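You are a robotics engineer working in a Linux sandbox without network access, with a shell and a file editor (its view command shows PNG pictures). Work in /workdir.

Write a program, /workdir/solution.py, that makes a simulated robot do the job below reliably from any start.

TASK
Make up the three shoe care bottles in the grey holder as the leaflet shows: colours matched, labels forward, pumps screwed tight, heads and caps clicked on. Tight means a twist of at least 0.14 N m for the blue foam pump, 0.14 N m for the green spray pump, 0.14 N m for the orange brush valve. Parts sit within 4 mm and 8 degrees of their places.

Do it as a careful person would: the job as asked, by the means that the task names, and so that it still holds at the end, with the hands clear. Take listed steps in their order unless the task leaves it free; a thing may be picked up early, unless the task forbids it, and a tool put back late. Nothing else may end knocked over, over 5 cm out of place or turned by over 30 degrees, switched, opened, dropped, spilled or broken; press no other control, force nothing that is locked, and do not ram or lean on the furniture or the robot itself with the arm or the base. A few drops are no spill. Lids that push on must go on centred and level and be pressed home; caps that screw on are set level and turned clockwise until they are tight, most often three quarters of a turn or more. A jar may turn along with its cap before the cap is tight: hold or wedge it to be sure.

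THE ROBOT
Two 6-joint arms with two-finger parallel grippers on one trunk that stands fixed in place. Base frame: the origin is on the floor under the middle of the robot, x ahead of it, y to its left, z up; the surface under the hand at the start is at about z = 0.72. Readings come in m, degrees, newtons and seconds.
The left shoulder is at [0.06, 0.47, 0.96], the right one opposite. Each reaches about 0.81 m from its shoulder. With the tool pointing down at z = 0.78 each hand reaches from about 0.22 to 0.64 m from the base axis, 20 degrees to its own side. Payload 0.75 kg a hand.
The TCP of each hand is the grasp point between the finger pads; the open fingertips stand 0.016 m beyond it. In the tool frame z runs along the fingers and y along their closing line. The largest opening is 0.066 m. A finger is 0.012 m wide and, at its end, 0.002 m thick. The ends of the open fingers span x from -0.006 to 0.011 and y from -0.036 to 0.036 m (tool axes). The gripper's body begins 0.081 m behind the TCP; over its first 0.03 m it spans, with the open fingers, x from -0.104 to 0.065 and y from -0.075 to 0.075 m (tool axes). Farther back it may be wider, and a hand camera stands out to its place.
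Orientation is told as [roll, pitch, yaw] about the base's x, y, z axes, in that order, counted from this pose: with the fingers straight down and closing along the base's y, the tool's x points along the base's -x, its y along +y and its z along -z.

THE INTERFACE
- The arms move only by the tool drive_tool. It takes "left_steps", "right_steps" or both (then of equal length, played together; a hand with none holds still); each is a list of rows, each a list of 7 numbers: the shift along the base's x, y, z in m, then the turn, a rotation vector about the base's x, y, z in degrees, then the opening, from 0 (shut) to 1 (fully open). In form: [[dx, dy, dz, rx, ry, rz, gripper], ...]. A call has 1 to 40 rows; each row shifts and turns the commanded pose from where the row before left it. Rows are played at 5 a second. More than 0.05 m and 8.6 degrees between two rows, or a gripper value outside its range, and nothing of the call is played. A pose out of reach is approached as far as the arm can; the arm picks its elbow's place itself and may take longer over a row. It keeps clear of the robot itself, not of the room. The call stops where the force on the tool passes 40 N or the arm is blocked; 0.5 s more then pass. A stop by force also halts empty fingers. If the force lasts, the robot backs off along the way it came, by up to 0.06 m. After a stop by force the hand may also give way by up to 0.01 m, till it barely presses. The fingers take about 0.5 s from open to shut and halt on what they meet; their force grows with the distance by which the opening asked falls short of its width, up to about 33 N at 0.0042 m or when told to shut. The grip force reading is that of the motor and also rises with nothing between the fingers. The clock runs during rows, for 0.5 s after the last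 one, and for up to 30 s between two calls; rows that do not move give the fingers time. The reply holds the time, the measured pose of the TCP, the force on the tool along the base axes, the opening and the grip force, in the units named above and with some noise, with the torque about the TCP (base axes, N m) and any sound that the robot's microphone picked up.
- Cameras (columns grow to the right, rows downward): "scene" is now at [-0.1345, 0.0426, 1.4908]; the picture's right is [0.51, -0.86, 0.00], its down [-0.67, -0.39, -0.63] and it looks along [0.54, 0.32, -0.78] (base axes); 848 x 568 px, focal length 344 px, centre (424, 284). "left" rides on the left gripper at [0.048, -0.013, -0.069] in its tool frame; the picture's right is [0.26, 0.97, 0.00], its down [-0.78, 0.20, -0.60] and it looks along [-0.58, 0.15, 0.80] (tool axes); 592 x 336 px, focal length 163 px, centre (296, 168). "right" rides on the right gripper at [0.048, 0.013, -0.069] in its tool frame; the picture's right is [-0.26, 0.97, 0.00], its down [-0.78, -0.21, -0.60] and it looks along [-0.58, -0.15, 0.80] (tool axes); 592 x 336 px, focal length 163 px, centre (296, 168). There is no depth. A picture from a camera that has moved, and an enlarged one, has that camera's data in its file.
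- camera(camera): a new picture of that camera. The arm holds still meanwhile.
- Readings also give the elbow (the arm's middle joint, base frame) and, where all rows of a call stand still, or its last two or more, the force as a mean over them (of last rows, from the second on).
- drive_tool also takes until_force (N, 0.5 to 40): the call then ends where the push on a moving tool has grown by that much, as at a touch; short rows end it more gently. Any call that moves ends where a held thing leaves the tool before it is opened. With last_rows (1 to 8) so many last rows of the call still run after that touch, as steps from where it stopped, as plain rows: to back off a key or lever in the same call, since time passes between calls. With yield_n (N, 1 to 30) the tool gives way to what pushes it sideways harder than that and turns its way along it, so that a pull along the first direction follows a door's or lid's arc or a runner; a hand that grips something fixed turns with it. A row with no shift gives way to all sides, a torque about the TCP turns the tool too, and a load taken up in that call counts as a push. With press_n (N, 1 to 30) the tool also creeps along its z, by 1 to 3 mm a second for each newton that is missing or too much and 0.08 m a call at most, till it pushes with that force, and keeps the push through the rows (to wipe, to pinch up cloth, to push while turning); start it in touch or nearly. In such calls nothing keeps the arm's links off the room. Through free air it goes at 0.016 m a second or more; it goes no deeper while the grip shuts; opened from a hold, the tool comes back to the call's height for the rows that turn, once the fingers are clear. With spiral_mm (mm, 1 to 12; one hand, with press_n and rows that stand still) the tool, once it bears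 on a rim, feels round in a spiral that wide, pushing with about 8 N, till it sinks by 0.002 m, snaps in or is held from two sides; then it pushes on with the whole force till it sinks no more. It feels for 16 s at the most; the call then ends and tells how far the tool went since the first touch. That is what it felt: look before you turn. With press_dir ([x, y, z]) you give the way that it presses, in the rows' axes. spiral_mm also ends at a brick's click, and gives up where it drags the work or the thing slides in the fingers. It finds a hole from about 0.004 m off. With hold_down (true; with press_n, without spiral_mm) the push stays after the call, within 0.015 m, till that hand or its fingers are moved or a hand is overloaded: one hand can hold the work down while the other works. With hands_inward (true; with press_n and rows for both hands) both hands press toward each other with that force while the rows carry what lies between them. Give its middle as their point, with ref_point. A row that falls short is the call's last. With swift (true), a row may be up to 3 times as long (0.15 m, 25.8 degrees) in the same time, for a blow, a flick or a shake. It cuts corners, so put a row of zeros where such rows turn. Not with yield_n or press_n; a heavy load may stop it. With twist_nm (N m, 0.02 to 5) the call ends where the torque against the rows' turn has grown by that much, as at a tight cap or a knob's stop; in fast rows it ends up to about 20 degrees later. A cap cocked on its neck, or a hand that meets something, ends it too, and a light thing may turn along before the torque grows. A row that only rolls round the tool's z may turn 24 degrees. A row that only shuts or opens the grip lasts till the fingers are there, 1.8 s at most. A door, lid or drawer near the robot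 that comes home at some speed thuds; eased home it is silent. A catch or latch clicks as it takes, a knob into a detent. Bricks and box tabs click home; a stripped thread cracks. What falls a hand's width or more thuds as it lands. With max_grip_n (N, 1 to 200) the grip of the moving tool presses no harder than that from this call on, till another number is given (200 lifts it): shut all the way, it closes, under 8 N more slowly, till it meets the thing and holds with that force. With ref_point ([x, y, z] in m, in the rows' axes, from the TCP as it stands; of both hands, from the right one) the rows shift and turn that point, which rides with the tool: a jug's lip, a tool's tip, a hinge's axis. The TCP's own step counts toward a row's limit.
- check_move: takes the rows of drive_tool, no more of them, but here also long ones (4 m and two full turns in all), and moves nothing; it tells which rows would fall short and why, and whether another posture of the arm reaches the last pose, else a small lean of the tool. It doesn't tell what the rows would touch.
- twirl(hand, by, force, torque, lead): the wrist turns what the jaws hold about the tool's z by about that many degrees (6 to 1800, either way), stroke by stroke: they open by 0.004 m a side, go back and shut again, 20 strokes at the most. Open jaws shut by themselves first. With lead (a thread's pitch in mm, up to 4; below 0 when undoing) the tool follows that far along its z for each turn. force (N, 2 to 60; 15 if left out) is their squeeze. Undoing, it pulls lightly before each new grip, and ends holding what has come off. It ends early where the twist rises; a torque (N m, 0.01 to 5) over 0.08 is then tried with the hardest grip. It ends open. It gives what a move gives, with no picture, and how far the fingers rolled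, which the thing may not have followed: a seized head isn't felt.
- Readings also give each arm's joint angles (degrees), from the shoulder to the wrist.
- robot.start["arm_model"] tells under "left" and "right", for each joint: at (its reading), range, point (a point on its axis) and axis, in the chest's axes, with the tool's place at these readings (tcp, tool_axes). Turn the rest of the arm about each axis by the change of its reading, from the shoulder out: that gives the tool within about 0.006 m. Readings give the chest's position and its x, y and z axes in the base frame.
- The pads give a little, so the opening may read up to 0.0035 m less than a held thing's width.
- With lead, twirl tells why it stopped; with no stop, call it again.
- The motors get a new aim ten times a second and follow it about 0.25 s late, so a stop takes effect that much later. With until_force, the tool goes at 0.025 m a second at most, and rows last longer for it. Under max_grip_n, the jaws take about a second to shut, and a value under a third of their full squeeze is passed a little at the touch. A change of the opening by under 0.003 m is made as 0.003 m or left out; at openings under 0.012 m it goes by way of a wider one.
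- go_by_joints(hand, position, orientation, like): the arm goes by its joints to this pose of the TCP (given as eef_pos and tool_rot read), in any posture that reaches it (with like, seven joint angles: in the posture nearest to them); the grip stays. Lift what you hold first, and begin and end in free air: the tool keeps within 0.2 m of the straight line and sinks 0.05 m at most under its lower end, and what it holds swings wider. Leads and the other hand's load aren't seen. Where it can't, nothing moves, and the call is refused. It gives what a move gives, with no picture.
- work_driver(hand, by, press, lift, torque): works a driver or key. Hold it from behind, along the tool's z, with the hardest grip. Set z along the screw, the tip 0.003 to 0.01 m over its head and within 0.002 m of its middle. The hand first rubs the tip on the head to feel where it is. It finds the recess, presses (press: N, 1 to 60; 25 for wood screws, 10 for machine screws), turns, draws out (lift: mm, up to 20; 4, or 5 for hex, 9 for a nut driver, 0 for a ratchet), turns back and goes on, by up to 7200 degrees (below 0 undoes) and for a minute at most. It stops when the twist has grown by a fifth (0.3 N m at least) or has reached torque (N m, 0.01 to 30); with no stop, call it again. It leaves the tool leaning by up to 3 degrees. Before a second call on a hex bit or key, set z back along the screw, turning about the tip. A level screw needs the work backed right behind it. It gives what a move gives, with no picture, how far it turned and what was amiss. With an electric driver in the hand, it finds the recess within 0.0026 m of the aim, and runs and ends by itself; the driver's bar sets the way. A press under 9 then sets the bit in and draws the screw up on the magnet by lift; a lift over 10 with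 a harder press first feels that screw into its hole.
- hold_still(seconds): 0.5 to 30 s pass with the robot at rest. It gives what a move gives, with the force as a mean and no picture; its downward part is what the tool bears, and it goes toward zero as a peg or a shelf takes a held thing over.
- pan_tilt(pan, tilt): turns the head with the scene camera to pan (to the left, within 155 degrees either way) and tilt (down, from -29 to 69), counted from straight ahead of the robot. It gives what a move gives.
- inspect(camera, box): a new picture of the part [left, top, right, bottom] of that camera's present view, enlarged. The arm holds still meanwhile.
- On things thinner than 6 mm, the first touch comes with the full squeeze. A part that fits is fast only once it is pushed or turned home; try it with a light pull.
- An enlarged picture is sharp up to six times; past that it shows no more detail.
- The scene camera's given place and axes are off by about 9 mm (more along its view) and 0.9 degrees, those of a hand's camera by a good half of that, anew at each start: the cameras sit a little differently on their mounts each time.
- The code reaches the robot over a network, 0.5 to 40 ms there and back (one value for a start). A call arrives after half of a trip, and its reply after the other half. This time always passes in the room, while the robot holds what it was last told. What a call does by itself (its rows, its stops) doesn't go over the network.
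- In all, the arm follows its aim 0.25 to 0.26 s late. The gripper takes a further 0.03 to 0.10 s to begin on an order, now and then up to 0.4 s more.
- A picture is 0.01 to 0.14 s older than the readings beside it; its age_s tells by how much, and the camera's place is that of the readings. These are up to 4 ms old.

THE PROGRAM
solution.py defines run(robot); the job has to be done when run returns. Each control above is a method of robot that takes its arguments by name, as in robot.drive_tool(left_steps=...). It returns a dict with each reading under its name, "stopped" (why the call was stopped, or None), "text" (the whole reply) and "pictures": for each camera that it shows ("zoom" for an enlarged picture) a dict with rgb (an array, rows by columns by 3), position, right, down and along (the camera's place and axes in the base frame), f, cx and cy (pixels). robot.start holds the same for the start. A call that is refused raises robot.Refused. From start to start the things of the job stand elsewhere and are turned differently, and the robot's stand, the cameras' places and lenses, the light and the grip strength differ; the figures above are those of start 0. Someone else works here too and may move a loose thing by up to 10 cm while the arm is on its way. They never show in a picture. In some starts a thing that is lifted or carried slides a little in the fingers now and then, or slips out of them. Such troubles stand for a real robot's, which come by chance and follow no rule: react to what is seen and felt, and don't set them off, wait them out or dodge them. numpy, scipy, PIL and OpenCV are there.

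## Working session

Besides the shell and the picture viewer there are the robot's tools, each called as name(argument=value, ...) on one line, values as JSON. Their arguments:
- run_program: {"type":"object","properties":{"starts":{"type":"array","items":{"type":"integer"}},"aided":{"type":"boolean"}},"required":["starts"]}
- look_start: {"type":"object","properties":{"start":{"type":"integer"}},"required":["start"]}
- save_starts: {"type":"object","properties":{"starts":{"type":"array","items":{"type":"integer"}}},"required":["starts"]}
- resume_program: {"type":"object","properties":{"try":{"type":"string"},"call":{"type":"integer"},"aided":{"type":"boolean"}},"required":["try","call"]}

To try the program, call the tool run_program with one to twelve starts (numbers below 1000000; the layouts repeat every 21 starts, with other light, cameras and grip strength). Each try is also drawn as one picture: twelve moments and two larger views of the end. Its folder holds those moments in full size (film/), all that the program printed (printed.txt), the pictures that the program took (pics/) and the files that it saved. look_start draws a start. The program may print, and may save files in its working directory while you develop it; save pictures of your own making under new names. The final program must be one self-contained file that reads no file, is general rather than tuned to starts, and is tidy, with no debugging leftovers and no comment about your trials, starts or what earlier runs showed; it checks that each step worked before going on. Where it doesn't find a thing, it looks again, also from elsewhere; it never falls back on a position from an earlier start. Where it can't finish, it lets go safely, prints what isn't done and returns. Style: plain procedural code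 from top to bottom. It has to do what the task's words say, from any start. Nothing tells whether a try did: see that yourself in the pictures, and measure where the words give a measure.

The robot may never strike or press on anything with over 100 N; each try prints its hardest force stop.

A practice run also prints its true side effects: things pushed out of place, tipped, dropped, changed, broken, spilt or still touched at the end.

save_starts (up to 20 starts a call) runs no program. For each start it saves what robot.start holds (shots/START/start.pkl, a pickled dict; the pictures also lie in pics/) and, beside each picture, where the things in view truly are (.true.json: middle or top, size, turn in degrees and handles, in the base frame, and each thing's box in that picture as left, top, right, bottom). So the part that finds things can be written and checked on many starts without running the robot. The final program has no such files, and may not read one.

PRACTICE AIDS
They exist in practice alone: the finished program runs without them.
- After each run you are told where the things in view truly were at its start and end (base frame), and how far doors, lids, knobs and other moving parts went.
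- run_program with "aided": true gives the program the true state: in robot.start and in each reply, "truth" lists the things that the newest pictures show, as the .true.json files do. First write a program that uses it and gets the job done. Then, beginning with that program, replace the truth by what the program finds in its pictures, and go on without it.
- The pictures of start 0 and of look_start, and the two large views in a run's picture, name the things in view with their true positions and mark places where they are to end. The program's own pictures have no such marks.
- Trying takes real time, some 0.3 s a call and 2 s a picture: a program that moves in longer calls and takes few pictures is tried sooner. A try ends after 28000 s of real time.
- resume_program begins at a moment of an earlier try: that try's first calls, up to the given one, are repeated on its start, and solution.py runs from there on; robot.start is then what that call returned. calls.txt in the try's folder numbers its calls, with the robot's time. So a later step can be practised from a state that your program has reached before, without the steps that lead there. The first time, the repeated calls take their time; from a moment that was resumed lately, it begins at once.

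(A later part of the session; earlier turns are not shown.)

View /workdir/runs/030_start46/film.png

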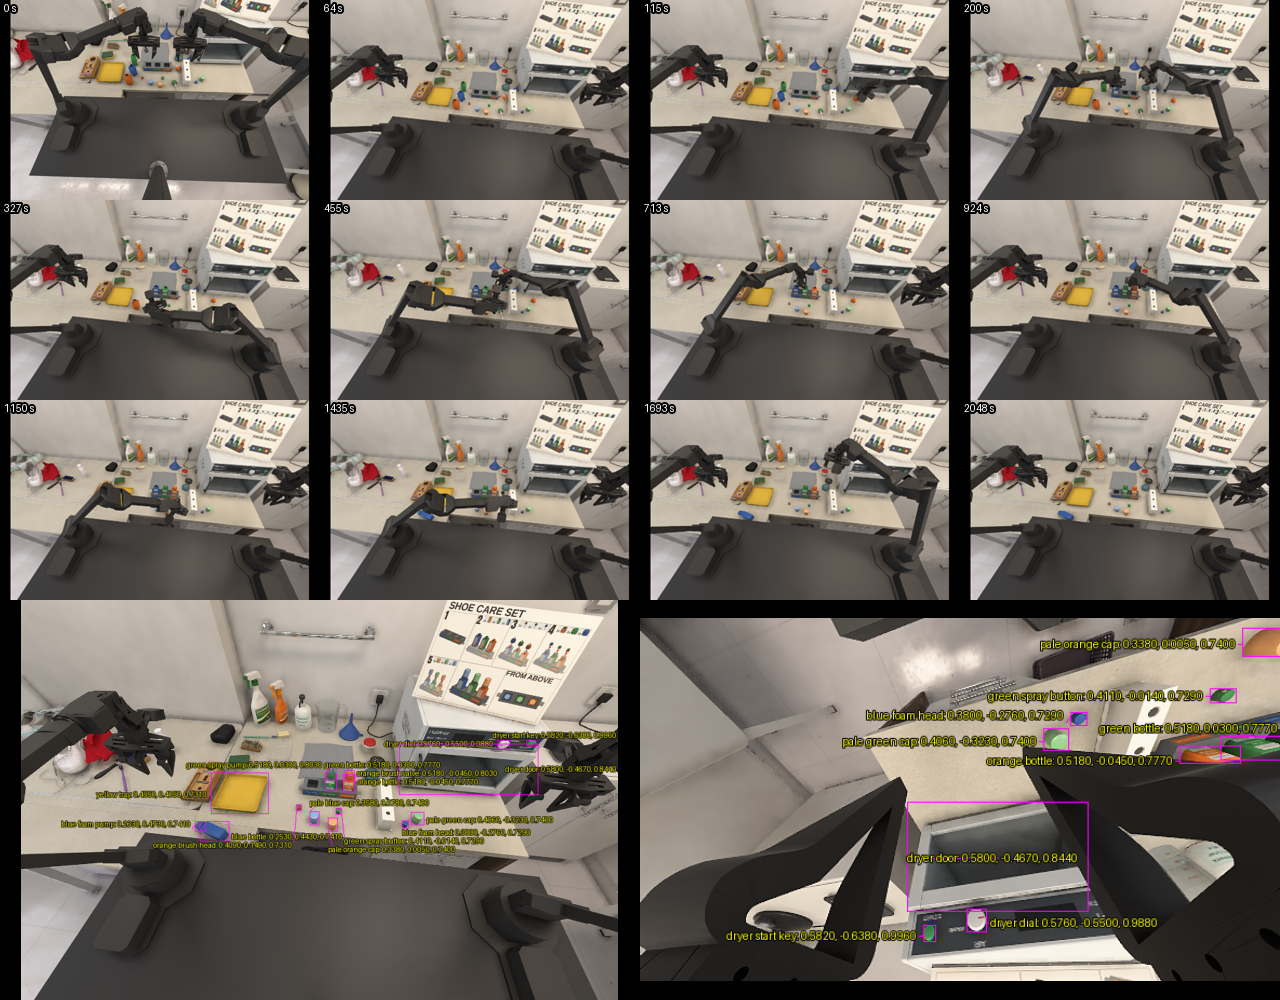

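```bash
cd /workdir; sed -n 915,1012p runs/030_start46/log.txt | cut -c1-260
```

```text
      err [-0.26 -0.19 -0.03 -0.01 0.12 -0.56] way [1 -1 1 -1 1 1] [-0.4 -1.1 0.9]
FIT 109 s[0.1 0 0.1 0 0 0] Ho:730/829 R:367/367 bB:217/217 gB:35/38 oB:41/41 bP:384/394 gP:61/61 oP:62/63 bH:64/70 gH:95/95 oH:121/121 bC:70/70 gC:93/93 oC:70/70 V s72/75 s757/801 s399/409 s206/221 s677/722 s299/301 bC[-0.8 0.1 -0 0 -0 0]
front label blue bottle 49.0 49.0
front label green bottle 40.0 31.0
front label orange bottle 40.0 30.0
CHECKPOINT 612 stock
PLAN blue pump left cost 1.6 final  w 35.2 lean 30 60 t 1140.5
  #613 1150.1 l 37 [337.4 -82.6 802.5] w54.9 g 0.0 F [0 1 -0.7] T [0.01 -0.01 -0.04]  
      err [-0.03 -0 0.02 0.13 0.16 -0.27] way [-1 1 -1 1 -1 1] [-0 0.5 -0.1]
FIT 110 l[1.2 -0.6 -0.5 0 0.2 0] r[0.4 -0.3 0.2 -0.3 0.2 -0.4]  Ho:92/94 R:163/172 bP:257/303 gH:120/124 gC:19/20 V l295/328 r356/385 bP[0.2 -0.8 -0 -0 -0 0.3]
room 13.6 13.6 opening 55.7
  #616 1152.5 l  8 [352.8 -92.2 772.4] w54.9 g 0.0 F [0.5 -0.8 -0.2] T [0.01 0.01 -0.03]  
      err [0.02 -0.07 0.08 0.11 0.23 0.07] way [1 1 -1 -1 -1 1] [0.3 1.1 0.1]
FIT 111 l[-0.1 -0.7 0.2 0.2 -0 0] r[0.2 -0.2 0.1 0 0.1 -0]  Ho:63/65 R:166/189 bP:243/266 gH:120/120 gC:8/8 V l285/328 r315/320
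room 13.6 13.6 opening 55.7
    settled True 0 1.0
  #619 1155.8 l  9 [364.7 -100.6 746.5] w54.9 g 0.1 F [0.3 -0.3 0.4] T [-0.01 -0.02 -0.03] {'until_force': 22} 
      err [-0.05 -0.07 0.1 0.06 0.11 -0.1] way [1 1 -1 -1 -1 1] [-0.5 0.4 0.1]
    settled True 0 0.7
at grip [-0.5 0.4 0.1 0.1 0 0.1]
  #620 1157.3 l  4 [365.6 -100.5 747] w33.8 g 33.0 F [0 -2.3 0.8] T [0.06 0.01 -0.01] {'max_grip_n': 200} 
  #621 1159.7 l  9 [365.9 -101.4 786.4] w33.4 g 32.5 F [0.4 -3.9 -0.6] T [-0.01 0.03 0.02]  
      err [-0.01 0.21 -0.26 0.07 -0.07 -0.43] way [-1 -1 1 -1 1 1] [0.3 -0.9 -0.6]
FIT 112 l[0.1 0.9 -0.5 -0.3 -0 -0] r[-0.1 0 0 -0 -0 -0]  Ho:263/266 R:179/179 gB:0/7 bP:230/333 gH:47/51 gC:37/39 V l344/393 r412/482 bP[0.4 -0.2 -1.3 1.9 3.4 0.3]
  refit blue pump 127 0.69 [0 0 0 0 0 0] 120 0.69 [-0.2 -0.4 0.3 0.2 0.3 0.6] 113 0.69 [-0 -0 -0 0 0.1 0.1] 87 0.69 [-0 -0 0 0 0.1 0]
in hand [-1 -0.1 2.5 -0.1 -4 -0.4] 0.6906906906906907 333.0
  #624 1168.4 l 32 [522.1 113.3 923.8] w33.4 g 32.4 F [-0.9 0 -0.4] T [0 0.01 0.03]  
      err [0.03 0.13 -0.25 0.47 0.29 -0.39] way [1 1 1 -1 -1 1] [-0.1 -0.1 -0.4]
watch 1285 [2.46 29 12 0.2] [2.2 36 12 0.25] own -69
  #625 1176.6 r 37 [427 46.1 869.5] w65.8 g 0.0 F [-0.5 -0.6 -0.4] T [-0.03 0.01 0.01]  
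      err [-0.07 0.05 0.07 0.13 -0.11 -0.18] way [1 1 -1 -1 -1 1] [0.3 -0.6 -1.4]
FIT 113 l[0 0.5 -0.3 0 0 0] r[-0.5 0.6 0.7 0.1 0 0.2]  Ho:98/124 bB:37/47 gB:27/27 oB:6/6 bP:54/98 gP:46/59 oP:59/68 oH:49/49 V r376/478
FIT 114 l[-1.1 0.7 0.2 0.1 -0.1 -0.1] r[-0.1 0.2 0.1 -0 -0.1 -0] s[0 -0.2 0 0 0 0] Ho:38/41 R:103/104 bB:171/176 gB:18/24 oB:26/31 bP:420/556 gP:177/218 oP:108/120 gC:7/7 V l411/519 r257/349 s400/409
CHECKPOINT 629 hover blue pump
  #630 1179.1 l  5 [521.9 113.3 917.2] w33.4 g 33.0 F [1 -0.8 -0.7] T [0 -0.01 0.06]  
      err [0.02 0.12 0.08 -0.31 0.12 0.37] way [1 1 1 -1 -1 1] [-0.4 -0.1 -1]
    settled True 0 0.7
FIT 115 l[0 0.3 0.4 0.1 -0 -0] r[-0 0.1 -0.1 0 -0 -0] s[0 -0 -0.1 -0 -0 0] Ho:35/40 R:102/103 bB:178/184 gB:19/25 oB:26/30 bP:428/559 gP:192/221 oP:107/118 V l436/527 r261/351 s390/402
line up 1.12 83.6 0.17 True
  #634 1182.0 l  8 [522.7 115.3 902.3] w33.4 g 32.5 F [0.5 -0.2 -0.9] T [0.02 0 0.03]  
      err [0.22 -0.04 0.05 0.11 0.2 -0.1] way [1 1 1 -1 -1 1] [0.5 1.7 0.1]
FIT 116 l[-0.1 -0.1 -0.1 -0.1 -0 0.1] r[-0 0.2 -0.1 0 -0 -0] s[0 -0.1 0 0 0 0] Ho:38/48 R:95/95 bB:222/225 gB:18/25 oB:27/31 bP:414/520 gP:192/225 oP:101/108 V l469/548 r263/341 s375/388
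lowered 68 1.41 68.4 0.13 True
  #638 1185.0 l 12 [521.8 113 862.9] w4.3 g 32.1 F [-0.8 0.2 1.6] T [-0.06 0.11 -0.06]  stopped in row 8 (left hand): the held thing left the tool; the commanded pose is now the measured one
TROUBLE the blue pump slipped out of the fingers 
  #639 1193.5 r 52 [192 -487.5 1085.2] w65.8 g 0.0 F [-0.2 -0.3 2] T [0 0.02 -0.02]  
  #640 1196.5 r 52 [281 -500.9 1029.7] w65.8 g 0.0 F [0.3 -0.4 0] T [-0.01 0.04 0.03]  
      err [-0.24 0.19 0.59 -0.04 -0.48 -0.53] way [-1 1 1 1 -1 -1] [-0.6 -1 -3.8]
  #641 1205.0 l 47 [262.5 500.8 1048.1] w4.3 g 33.2 F [-1.1 1.4 -0.2] T [-0.04 -0.07 -0.02]  
  #642 1206.9 l 47 [288.4 503.7 1027.6] w4.3 g 32.9 F [-1.1 0.7 -1.9] T [-0.02 -0.08 -0.02]  
      err [-0.14 0.42 0.42 0.28 -0.27 -0.46] way [1 1 1 1 -1 -1] [-0.3 0.4 -3.8]
FIT 117 s[-0 -0 0.2 0 0 0] Ho:758/829 R:367/367 bB:1/217 gB:36/37 oB:41/41 gP:61/61 oP:62/63 bH:64/70 gH:95/95 oH:121/121 bC:70/70 gC:93/93 oC:70/70 V s69/75 s570/605 s280/286 s111/221 s571/708 s238/239 gC[-0.5 -0.9 0 0 0 0]
front label green bottle 40.0 31.0
front label orange bottle 40.0 29.0
  #649 1217.7 r 51 [506.2 -172.5 1078.1] w65.8 g 0.1 F [-2.8 -2.8 -1.6] T [0 -0.05 0.01]  
  #650 1220.5 r 51 [549.9 -132.4 940.6] w65.8 g 0.0 F [-3.6 -3.4 -0.8] T [0.02 -0.04 0.02]  
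      err [0.11 -0.33 0.65 -0.46 -0.18 0.31] way [1 1 -1 1 -1 1] [-0.6 -1 0.4]
FIT 118 r[0.1 0.2 -0.1 0 -0.2 0.2]  Ho:144/149 R:71/71 gB:48/50 oB:47/47 gP:64/82 oP:55/69 bH:15/24 gH:28/45 oH:18/20 bC:83/86 gC:138/140 oC:93/93 V r383/422 r421/454 gC[-0.2 -0.8 -0 -0 0 0] oC[-0.8 -0.1 0 0 0 -0]
  #653 1227.9 r 30 [528.5 -41.6 915.8] w65.8 g 0.0 F [0.6 0.8 0.2] T [-0.03 0.02 -0.01]  
      err [0.06 0.08 0.54 -0.55 -0.34 0.45] way [1 1 1 -1 -1 1] [-0.2 -0.9 -3.3]
FIT 119 r[-0.1 -0.2 -0.9 0 0.1 -0.1]  Ho:107/110 R:5/5 gB:49/49 oB:119/119 gP:1/5 oP:25/68 gH:37/57 bC:96/96 oC:118/119 V r254/285 r303/343
  #656 1237.4 r 44 [387.7 -192.7 890.2] w65.8 g 0.1 F [-0.5 -0.7 0.4] T [0 -0.02 0.02]  
  #657 1238.7 r 44 [386.8 -192.2 884.7] w65.8 g 0.1 F [0.6 -0.1 -0.1] T [-0.01 -0.03 0.01]  
      err [-0.09 0.55 -0.07 0.04 -0.08 -0.43] way [-1 1 1 1 -1 1] [0.3 -0.5 -3.9]
FIT 120 r[0.3 0.3 0.3 -0.1 -0 -0.1]  Ho:197/201 R:301/303 gB:18/21 oB:29/31 oP:47/51 bH:83/99 gC:94/95 V r484/507 r285/294
  #660 1248.2 r 48 [366.4 -180.5 959.2] w65.8 g 0.0 F [-0.4 -0.5 0.5] T [-0.03 0.04 0.04]  
  #661 1250.3 r 48 [381.1 -166.5 899.9] w65.8 g 0.1 F [-1.2 -0.4 -0.9] T [0.04 0.02 -0.02]  
      err [-0.18 0.22 0.33 -0.03 -0.11 -0.38] way [-1 1 1 -1 -1 1] [-0.2 -2.2 -3.2]
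FIT 121 r[0.1 -1.1 0.6 0.2 0 0.1]  R:80/80 bH:23/34 gH:31/43 oH:10/10 bC:70/70 gC:119/120 oC:65/65 V r334/358 r64/64
  #664 1259.4 r 60 [231.7 -462.6 1097.2] w65.8 g 0.1 F [0.5 0.1 1.5] T [-0.01 -0.02 0]  
  #665 1264.0 r 60 [282.4 -500.4 1031.5] w65.8 g 0.0 F [0.3 0.3 0.2] T [0.03 0.04 -0.01]  
      err [-0.12 0.11 0.29 0.2 -0.36 -0.24] way [-1 1 1 1 -1 1] [0.3 0.2 -1.9]
  #666 1272.5 l 52 [383.9 -31.7 1051.4] w65.5 g 0.0 F [-1.5 4.6 -0.9] T [-0.01 0.06 0.04]   heard: thud, thud
  #667 1275.4 l 52 [401.8 -80.6 891.8] w65.5 g 0.0 F [1.5 -3.3 0] T [-0.05 -0.02 -0.03]  
      err [-0.13 0.26 -0.88 -0.13 0.6 0.34] way [-1 1 -1 1 -1 -1] [-0.5 -1.7 2.1]
FIT 122 l[0.4 -0.1 0.4 -0.1 -0.1 -0]  Ho:256/261 R:78/78 gB:30/31 oB:28/28 gP:24/25 oP:39/43 gH:9/9 gC:50/50 oC:36/36 V l550/561 gH[0.3 0.9 0 0 -0 0]
  #669 1281.7 l 26 [318.5 -90.7 916.9] w65.5 g 0.0 F [-0.9 3.6 -0.4] T [-0.05 -0.03 0.01]  
      err [-0.13 0.12 -0.49 0.17 0.55 -0] way [-1 1 1 1 -1 -1] [-0.4 -0.3 1.8]
FIT 123 l[0.2 0.1 0.2 -0.1 0.1 0.1]  Ho:88/88 R:93/93 gB:32/32 oB:28/30 gP:48/52 oP:47/51 bH:19/31 gH:15/21 bC:26/27 gC:70/70 oC:40/40 V l506/535 bC[1.2 0.3 0 0 0 0]
  #671 1287.6 l 24 [362.2 -26.3 885.6] w65.5 g 0.0 F [-0.6 1.3 -0.6] T [-0.02 0.01 -0.03]  
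      err [0.27 -0.02 0.81 0.05 -0.2 -0] way [1 1 1 1 -1 -1] [1.3 4.1 -4.3]
FIT 124 l[0.3 0.2 -0.1 -0 0 -0]  Ho:261/264 R:92/92 gB:14/14 oB:12/15 bH:11/11 gH:19/25 bC:21/21 gC:70/70 oC:43/43 V l543/555
  #673 1293.8 l 25 [419.5 -71.1 930.7] w65.5 g 0.1 F [1 -2.7 0.1] T [0.04 0.02 0.01]  
      err [0.12 -0.17 0.14 0.1 -0.27 0.02] way [1 1 -1 1 -1 -1] [1.4 0.4 1.5]
FIT 125 l[-0.4 0.2 -0.4 0 -0.1 0]  Ho:170/172 R:90/90 gB:27/28 oB:38/38 gP:57/63 oP:41/55 gC:29/29 oC:25/25 V l477/500
  #675 1299.7 l 24 [379.7 -102.1 872.6] w65.5 g 0.0 F [0.7 -2.9 -0.8] T [-0.01 0 0.01]  
      err [-0.22 -0.09 0.29 -0.03 -0.37 0.05] way [-1 1 1 1 -1 -1] [-2.5 -1.3 -0.4]
FIT 126 l[0.5 -0.1 0.4 -0.1 0.1 -0.1]  Ho:41/43 R:90/90 gB:17/17 oB:32/32 gP:8/8 oP:30/32 bH:17/19 gC:64/64 oC:57/57 V l356/362
  #677 1306.5 l 25 [421.6 -19 882.2] w65.5 g 0.1 F [0.6 -1.2 0.7] T [0.02 0.02 0.02]  
      err [0.01 0.07 -0.2 0.1 0.06 -0.12] way [1 1 -1 1 -1 -1] [0.7 -0.3 0.6]
FIT 127 l[0.1 0.2 -0.1 0.1 -0 0]  Ho:290/296 R:120/120 gB:27/27 oB:27/27 gP:32/34 oP:10/13 bH:3/3 gH:23/23 bC:44/44 gC:67/67 oC:46/46 V l689/700
  #679 1312.6 l 25 [412 -61.5 912.2] w65.5 g 0.0 F [0 0 -0.6] T [-0.01 -0.04 0.02]  
      err [-0.02 0.04 -0.21 -0.26 0.27 0.12] way [-1 1 -1 1 -1 -1] [-0.7 -0 0.2]
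FIT 128 l[-0.4 -0.6 -0.2 0 0 0]  Ho:288/296 R:54/54 gB:28/28 oB:32/32 gP:23/25 oP:45/54 gH:13/13 oC:22/22 V l505/524
  #681 1318.9 l 26 [407.2 -103.4 877.6] w65.5 g 0.0 F [0.6 -0.6 -0.4] T [0.01 0.01 0.02]  
      err [-0.14 0.14 -0.27 -0.02 0.22 -0.13] way [-1 1 1 1 -1 -1] [-1.1 -0.8 -0]
FIT 129 l[0 0.1 0.4 0 -0 0]  Ho:35/37 R:81/81 gB:17/20 oB:26/28 gP:86/90 oP:68/72 bH:2/2 gH:12/12 gC:56/56 oC:54/54 V l437/452 gH[0.3 1 0 0 -0 0]
TROUBLE not found: blue bottle, blue pump 
```

```bash
cd /workdir; sed -n 960,1030p runs/030_start62/log.txt | cut -c1-260; wc -l src/*
```

```text
  #637 1153.0 r  4 [475.3 -91 839] w45.8 g 0.0 F [4 3.5 0] T [-0.05 0.02 0.07]  
  #638 1159.2 r 28 [469.5 -83.8 839.8] w45.8 g 0.1 F [0.9 0.5 -0.1] T [0.04 0.03 0.02]  
      err [0.13 -0.09 0.05 0.15 -0.34 -0.17] way [1 -1 1 1 -1 -1] [-0.4 2 0.6]
  #639 1160.5 r  4 [470.2 -84.7 839.6] w45.8 g 0.0 F [1.6 1.1 0.2] T [-0.01 0.02 0.02]  
      err [-0.01 -0.23 0.07 0.19 -0.25 -0.24] way [0 1 0 -1 1 0] [0.4 1.1 1.9]
  #640 1161.9 r  4 [469.6 -85.2 839.2] w45.8 g 0.1 F [-1.1 -1.1 0.1] T [-0.01 -0.02 0]  
      err [0 -0.1 -0.1 0.16 0.13 -0.2] way [0 1 0 -1 1 0] [-0.2 0.6 1.5]
    settled True 2 1.1
  #641 1163.6 r  4 [469.3 -85.6 839.3] w33.8 g 26.0 F [-0.3 -1.4 0] T [0.03 0.01 0.05] {'max_grip_n': 28} 
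  #642 1164.8 r 47 [469.5 -85.4 839.2] w33.8 g 26.5 F [0.2 0.4 1.4] T [-0.03 0.04 -0.15] {'twist_nm': 0.2} stopped in row 3 (right hand): the torque grew by the amount asked; the commanded pose is now the measured one
stroke 4 724.0 True False 33.8
  #643 1166.3 r  4 [470 -85 839.1] w45.8 g 0.2 F [1.1 0.4 1.9] T [0.03 0.03 -0.01]  
  #644 1167.9 r  5 [469.9 -85.2 837.3] w45.8 g 0.0 F [1.8 1.4 0] T [-0.01 0.01 0.01]  
      err [0.02 -0.11 0.28 0.06 -0.45 -0.75] way [-1 -1 1 1 -1 -1] [0 0.6 -0.4]
    settled True 0 0.8
  #645 1170.0 r  4 [468.6 -86.9 837.2] w33.8 g 25.9 F [-1 -0.9 0.5] T [-0.06 0.01 -0.03] {'max_grip_n': 28} 
  #646 1171.2 r  3 [468.5 -87.1 837.1] w33.8 g 25.8 F [-4.7 -4.9 2.2] T [0.05 -0.11 0.25]  
  #647 1172.3 r  3 [468.7 -87.1 837.1] w33.4 g 24.7 F [2.5 2.2 0.6] T [-0.09 0.06 0.33]  
wring [0.27 0.32]
stroke 8 732.0 True True 33.4
  #648 1173.7 r  4 [469 -85.6 837.2] w45.4 g 0.1 F [3.6 2.9 -0.8] T [-0.04 -0.02 0.04]  
  #649 1176.4 r 11 [467.5 -87.6 902.3] w45.4 g 0.1 F [-3.4 -2.1 -0.5] T [0.02 0.05 0]  
      err [0 0.01 -0.03 -0.08 0.85 0.08] way [-1 -1 -1 -1 1 -1] [-1.9 -2.1 0.1]
FIT 116 r[1.2 0.9 -0 0.2 -0.2 -0.1] s[-0 0 0.1 0 0 0] Ho:315/388 R:125/127 bB:12/12 gB:42/44 oB:64/65 bP:58/58 gP:68/68 oP:143/144 gH:54/54 gC:25/25 V r218/253 s688/732
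screwed True -0.3
  #652 1184.6 r 35 [281.8 -494.1 1028.1] w45.4 g 0.0 F [-0.1 0.5 0.7] T [-0.02 -0.03 0.01]  
      err [-0.71 -0.15 0.42 0.6 -0.18 -0.97] way [-1 -1 1 1 -1 1] [-1.3 -0.5 -1.6]
FIT 117 s[0.1 -0.1 0.1 -0 0 0] Ho:624/753 R:314/315 bB:52/52 gB:37/37 oB:40/40 bP:77/77 gP:67/67 oP:70/71 bH:58/66 gH:70/70 oH:47/47 bC:103/103 gC:70/70 oC:129/129 V s55/57 s534/597 s226/228 s149/154 s596/656 s198/205 bB[-0.3 0.3 -0 0 -0 -0.8]
front label blue bottle 30.0 23.0
front label green bottle 39.0 26.0
front label orange bottle 40.0 27.0
CHECKPOINT 658 stock
PINCH blue head 5.3 None
PLAN blue head right cost 4.0 relay pinch w 20.6 lean 26 7 t 1184.6
  #659 1197.2 r 52 [478.1 -241.5 949.9] w39.5 g 0.1 F [-3.8 -2.8 -0.2] T [-0.05 0.04 -0.04]  
  #660 1200.2 r 52 [534.7 -269.1 803.8] w39.5 g 0.0 F [-3 -2.1 0.7] T [0.03 -0.06 0.01]  
      err [0.23 -0.03 -0.33 -0.09 0.58 0.26] way [-1 1 -1 -1 -1 -1] [-0.9 1.6 2.3]
FIT 118 r[0.6 -0.1 -0.5 0.1 -0.1 0] s[-0.1 0.1 -0 -0 -0 -0] Ho:40/42 R:283/287 oB:19/19 oP:12/13 bH:71/83 gH:70/75 gC:56/57 oC:37/41 V r216/231 s372/386
room 5.3 5.3 opening 39.6
  #663 1203.1 r 10 [513.2 -281 759.7] w39.5 g 0.1 F [2.6 1.5 -0.4] T [0.01 0.04 -0.06]  
      err [0.17 -0.08 0.04 -0.02 -0.41 0.37] way [-1 -1 1 1 -1 1] [0.7 2 0]
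FIT 119 r[-0.7 0.2 -0.2 -0 -0 -0] s[-0.1 0.1 -0 -0 -0 -0] Ho:30/32 R:270/291 oB:13/13 oP:12/13 bH:84/99 gH:45/45 oC:10/10 V r97/125 s367/378
room 5.3 5.3 opening 39.6
  #666 1204.8 r  4 [512.2 -282 763] w39.5 g 0.3 F [-3.7 -1.2 -0.1] T [0.01 -0.03 0.04]  
      err [0.1 -0.35 0.07 0.04 0.28 -0.03] way [-1 0 0 0 1 0] [-0.4 0.8 3]
  #667 1206.2 r  4 [513.5 -282.5 760.3] w39.5 g 0.0 F [1.3 0.4 -0.2] T [-0.03 -0.01 0]  
      err [0.01 -0.1 -0.01 -0.04 -0.18 -0.02] way [0 1 0 -1 -1 0] [0.9 0.5 0.7]
    settled True 2 1.1
  #668 1208.2 r  7 [505.6 -285.1 745.5] w39.5 g 0.1 F [1.5 0.5 -0.6] T [0.02 -0.01 -0.02] {'until_force': 22} 
      err [0.16 0.14 -0.18 0.02 -0.19 0.2] way [-1 -1 1 1 -1 1] [0.5 1.9 -0.8]
  #669 1209.6 r  4 [505 -286.5 746.2] w39.5 g 0.1 F [-0.1 0.4 -0.1] T [0.01 -0.01 -0.02]  
      err [0.04 -0 0.04 -0 -0.08 0.11] way [0 0 0 -1 1 0] [-0.1 0.3 -0.2]
    settled True 1 0.4
at grip [-0.1 0.4 -0.2 -0.4 -0.1 0.1]
  #670 1211.1 r  4 [505.3 -286.5 747.2] w20.2 g 32.9 F [0.4 -0.4 1.6] T [0.09 -0.05 0.02] {'max_grip_n': 200} 
  #671 1213.9 r 11 [536 -269.9 801.2] w19.8 g 33.1 F [0.5 0 -1.1] T [0.04 -0.01 0.03]  
      err [0.01 0.26 -0.3 0.06 0.09 -0.26] way [-1 1 -1 -1 1 -1] [0.2 0.4 -1.1]
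FIT 120 r[0.6 0.1 -0.2 0.1 0.1 0.1] s[-0 0 0 -0 -0 -0] Ho:35/38 R:175/182 oB:15/15 oP:13/14 bH:52/71 gH:27/30 gC:51/53 oC:9/9 V r138/151 s239/261
in hand [-0.7 5.8 2.8 -24.6 -0.8 -3.5] 0.7323943661971831 71.0
TROUBLE no clear path 
TROUBLE no clear path 
TROUBLE no clear path 
TROUBLE no clear path 
TROUBLE no clear path 
TROUBLE no clear path 
TROUBLE no clear path 
TROUBLE no clear path 
  #674 1237.5 r 10 [538.8 -268.9 748.3] w19.8 g 33.0 F [3.9 1.8 -1.5] T [0.05 0.04 0.01] {'until_force': 12} 
      err [-0.01 0.32 -0.55 -0.06 0.2 -0.19] way [1 1 -1 1 -1 1] [1 0.2 -0.5]
  #675 1238.9 r  4 [538.4 -269.1 749] w19.8 g 33.3 F [-2.1 -1.1 0.3] T [0.05 -0.02 0.02]  
  #676 1240.5 r  4 [538.9 -268.9 749] w41.8 g 0.2 F [-0.3 -0.6 -0.1] T [0 0.06 0.01]  
   105 src/a_base.py
   109 src/b_shapes.py
   288 src/c_vision.py
   256 src/d_arms.py
   380 src/e_look.py
   596 src/f_plan.py
   188 src/g_move.py
   423 src/h_handle.py
   114 src/i_job.py
  2459 total
```

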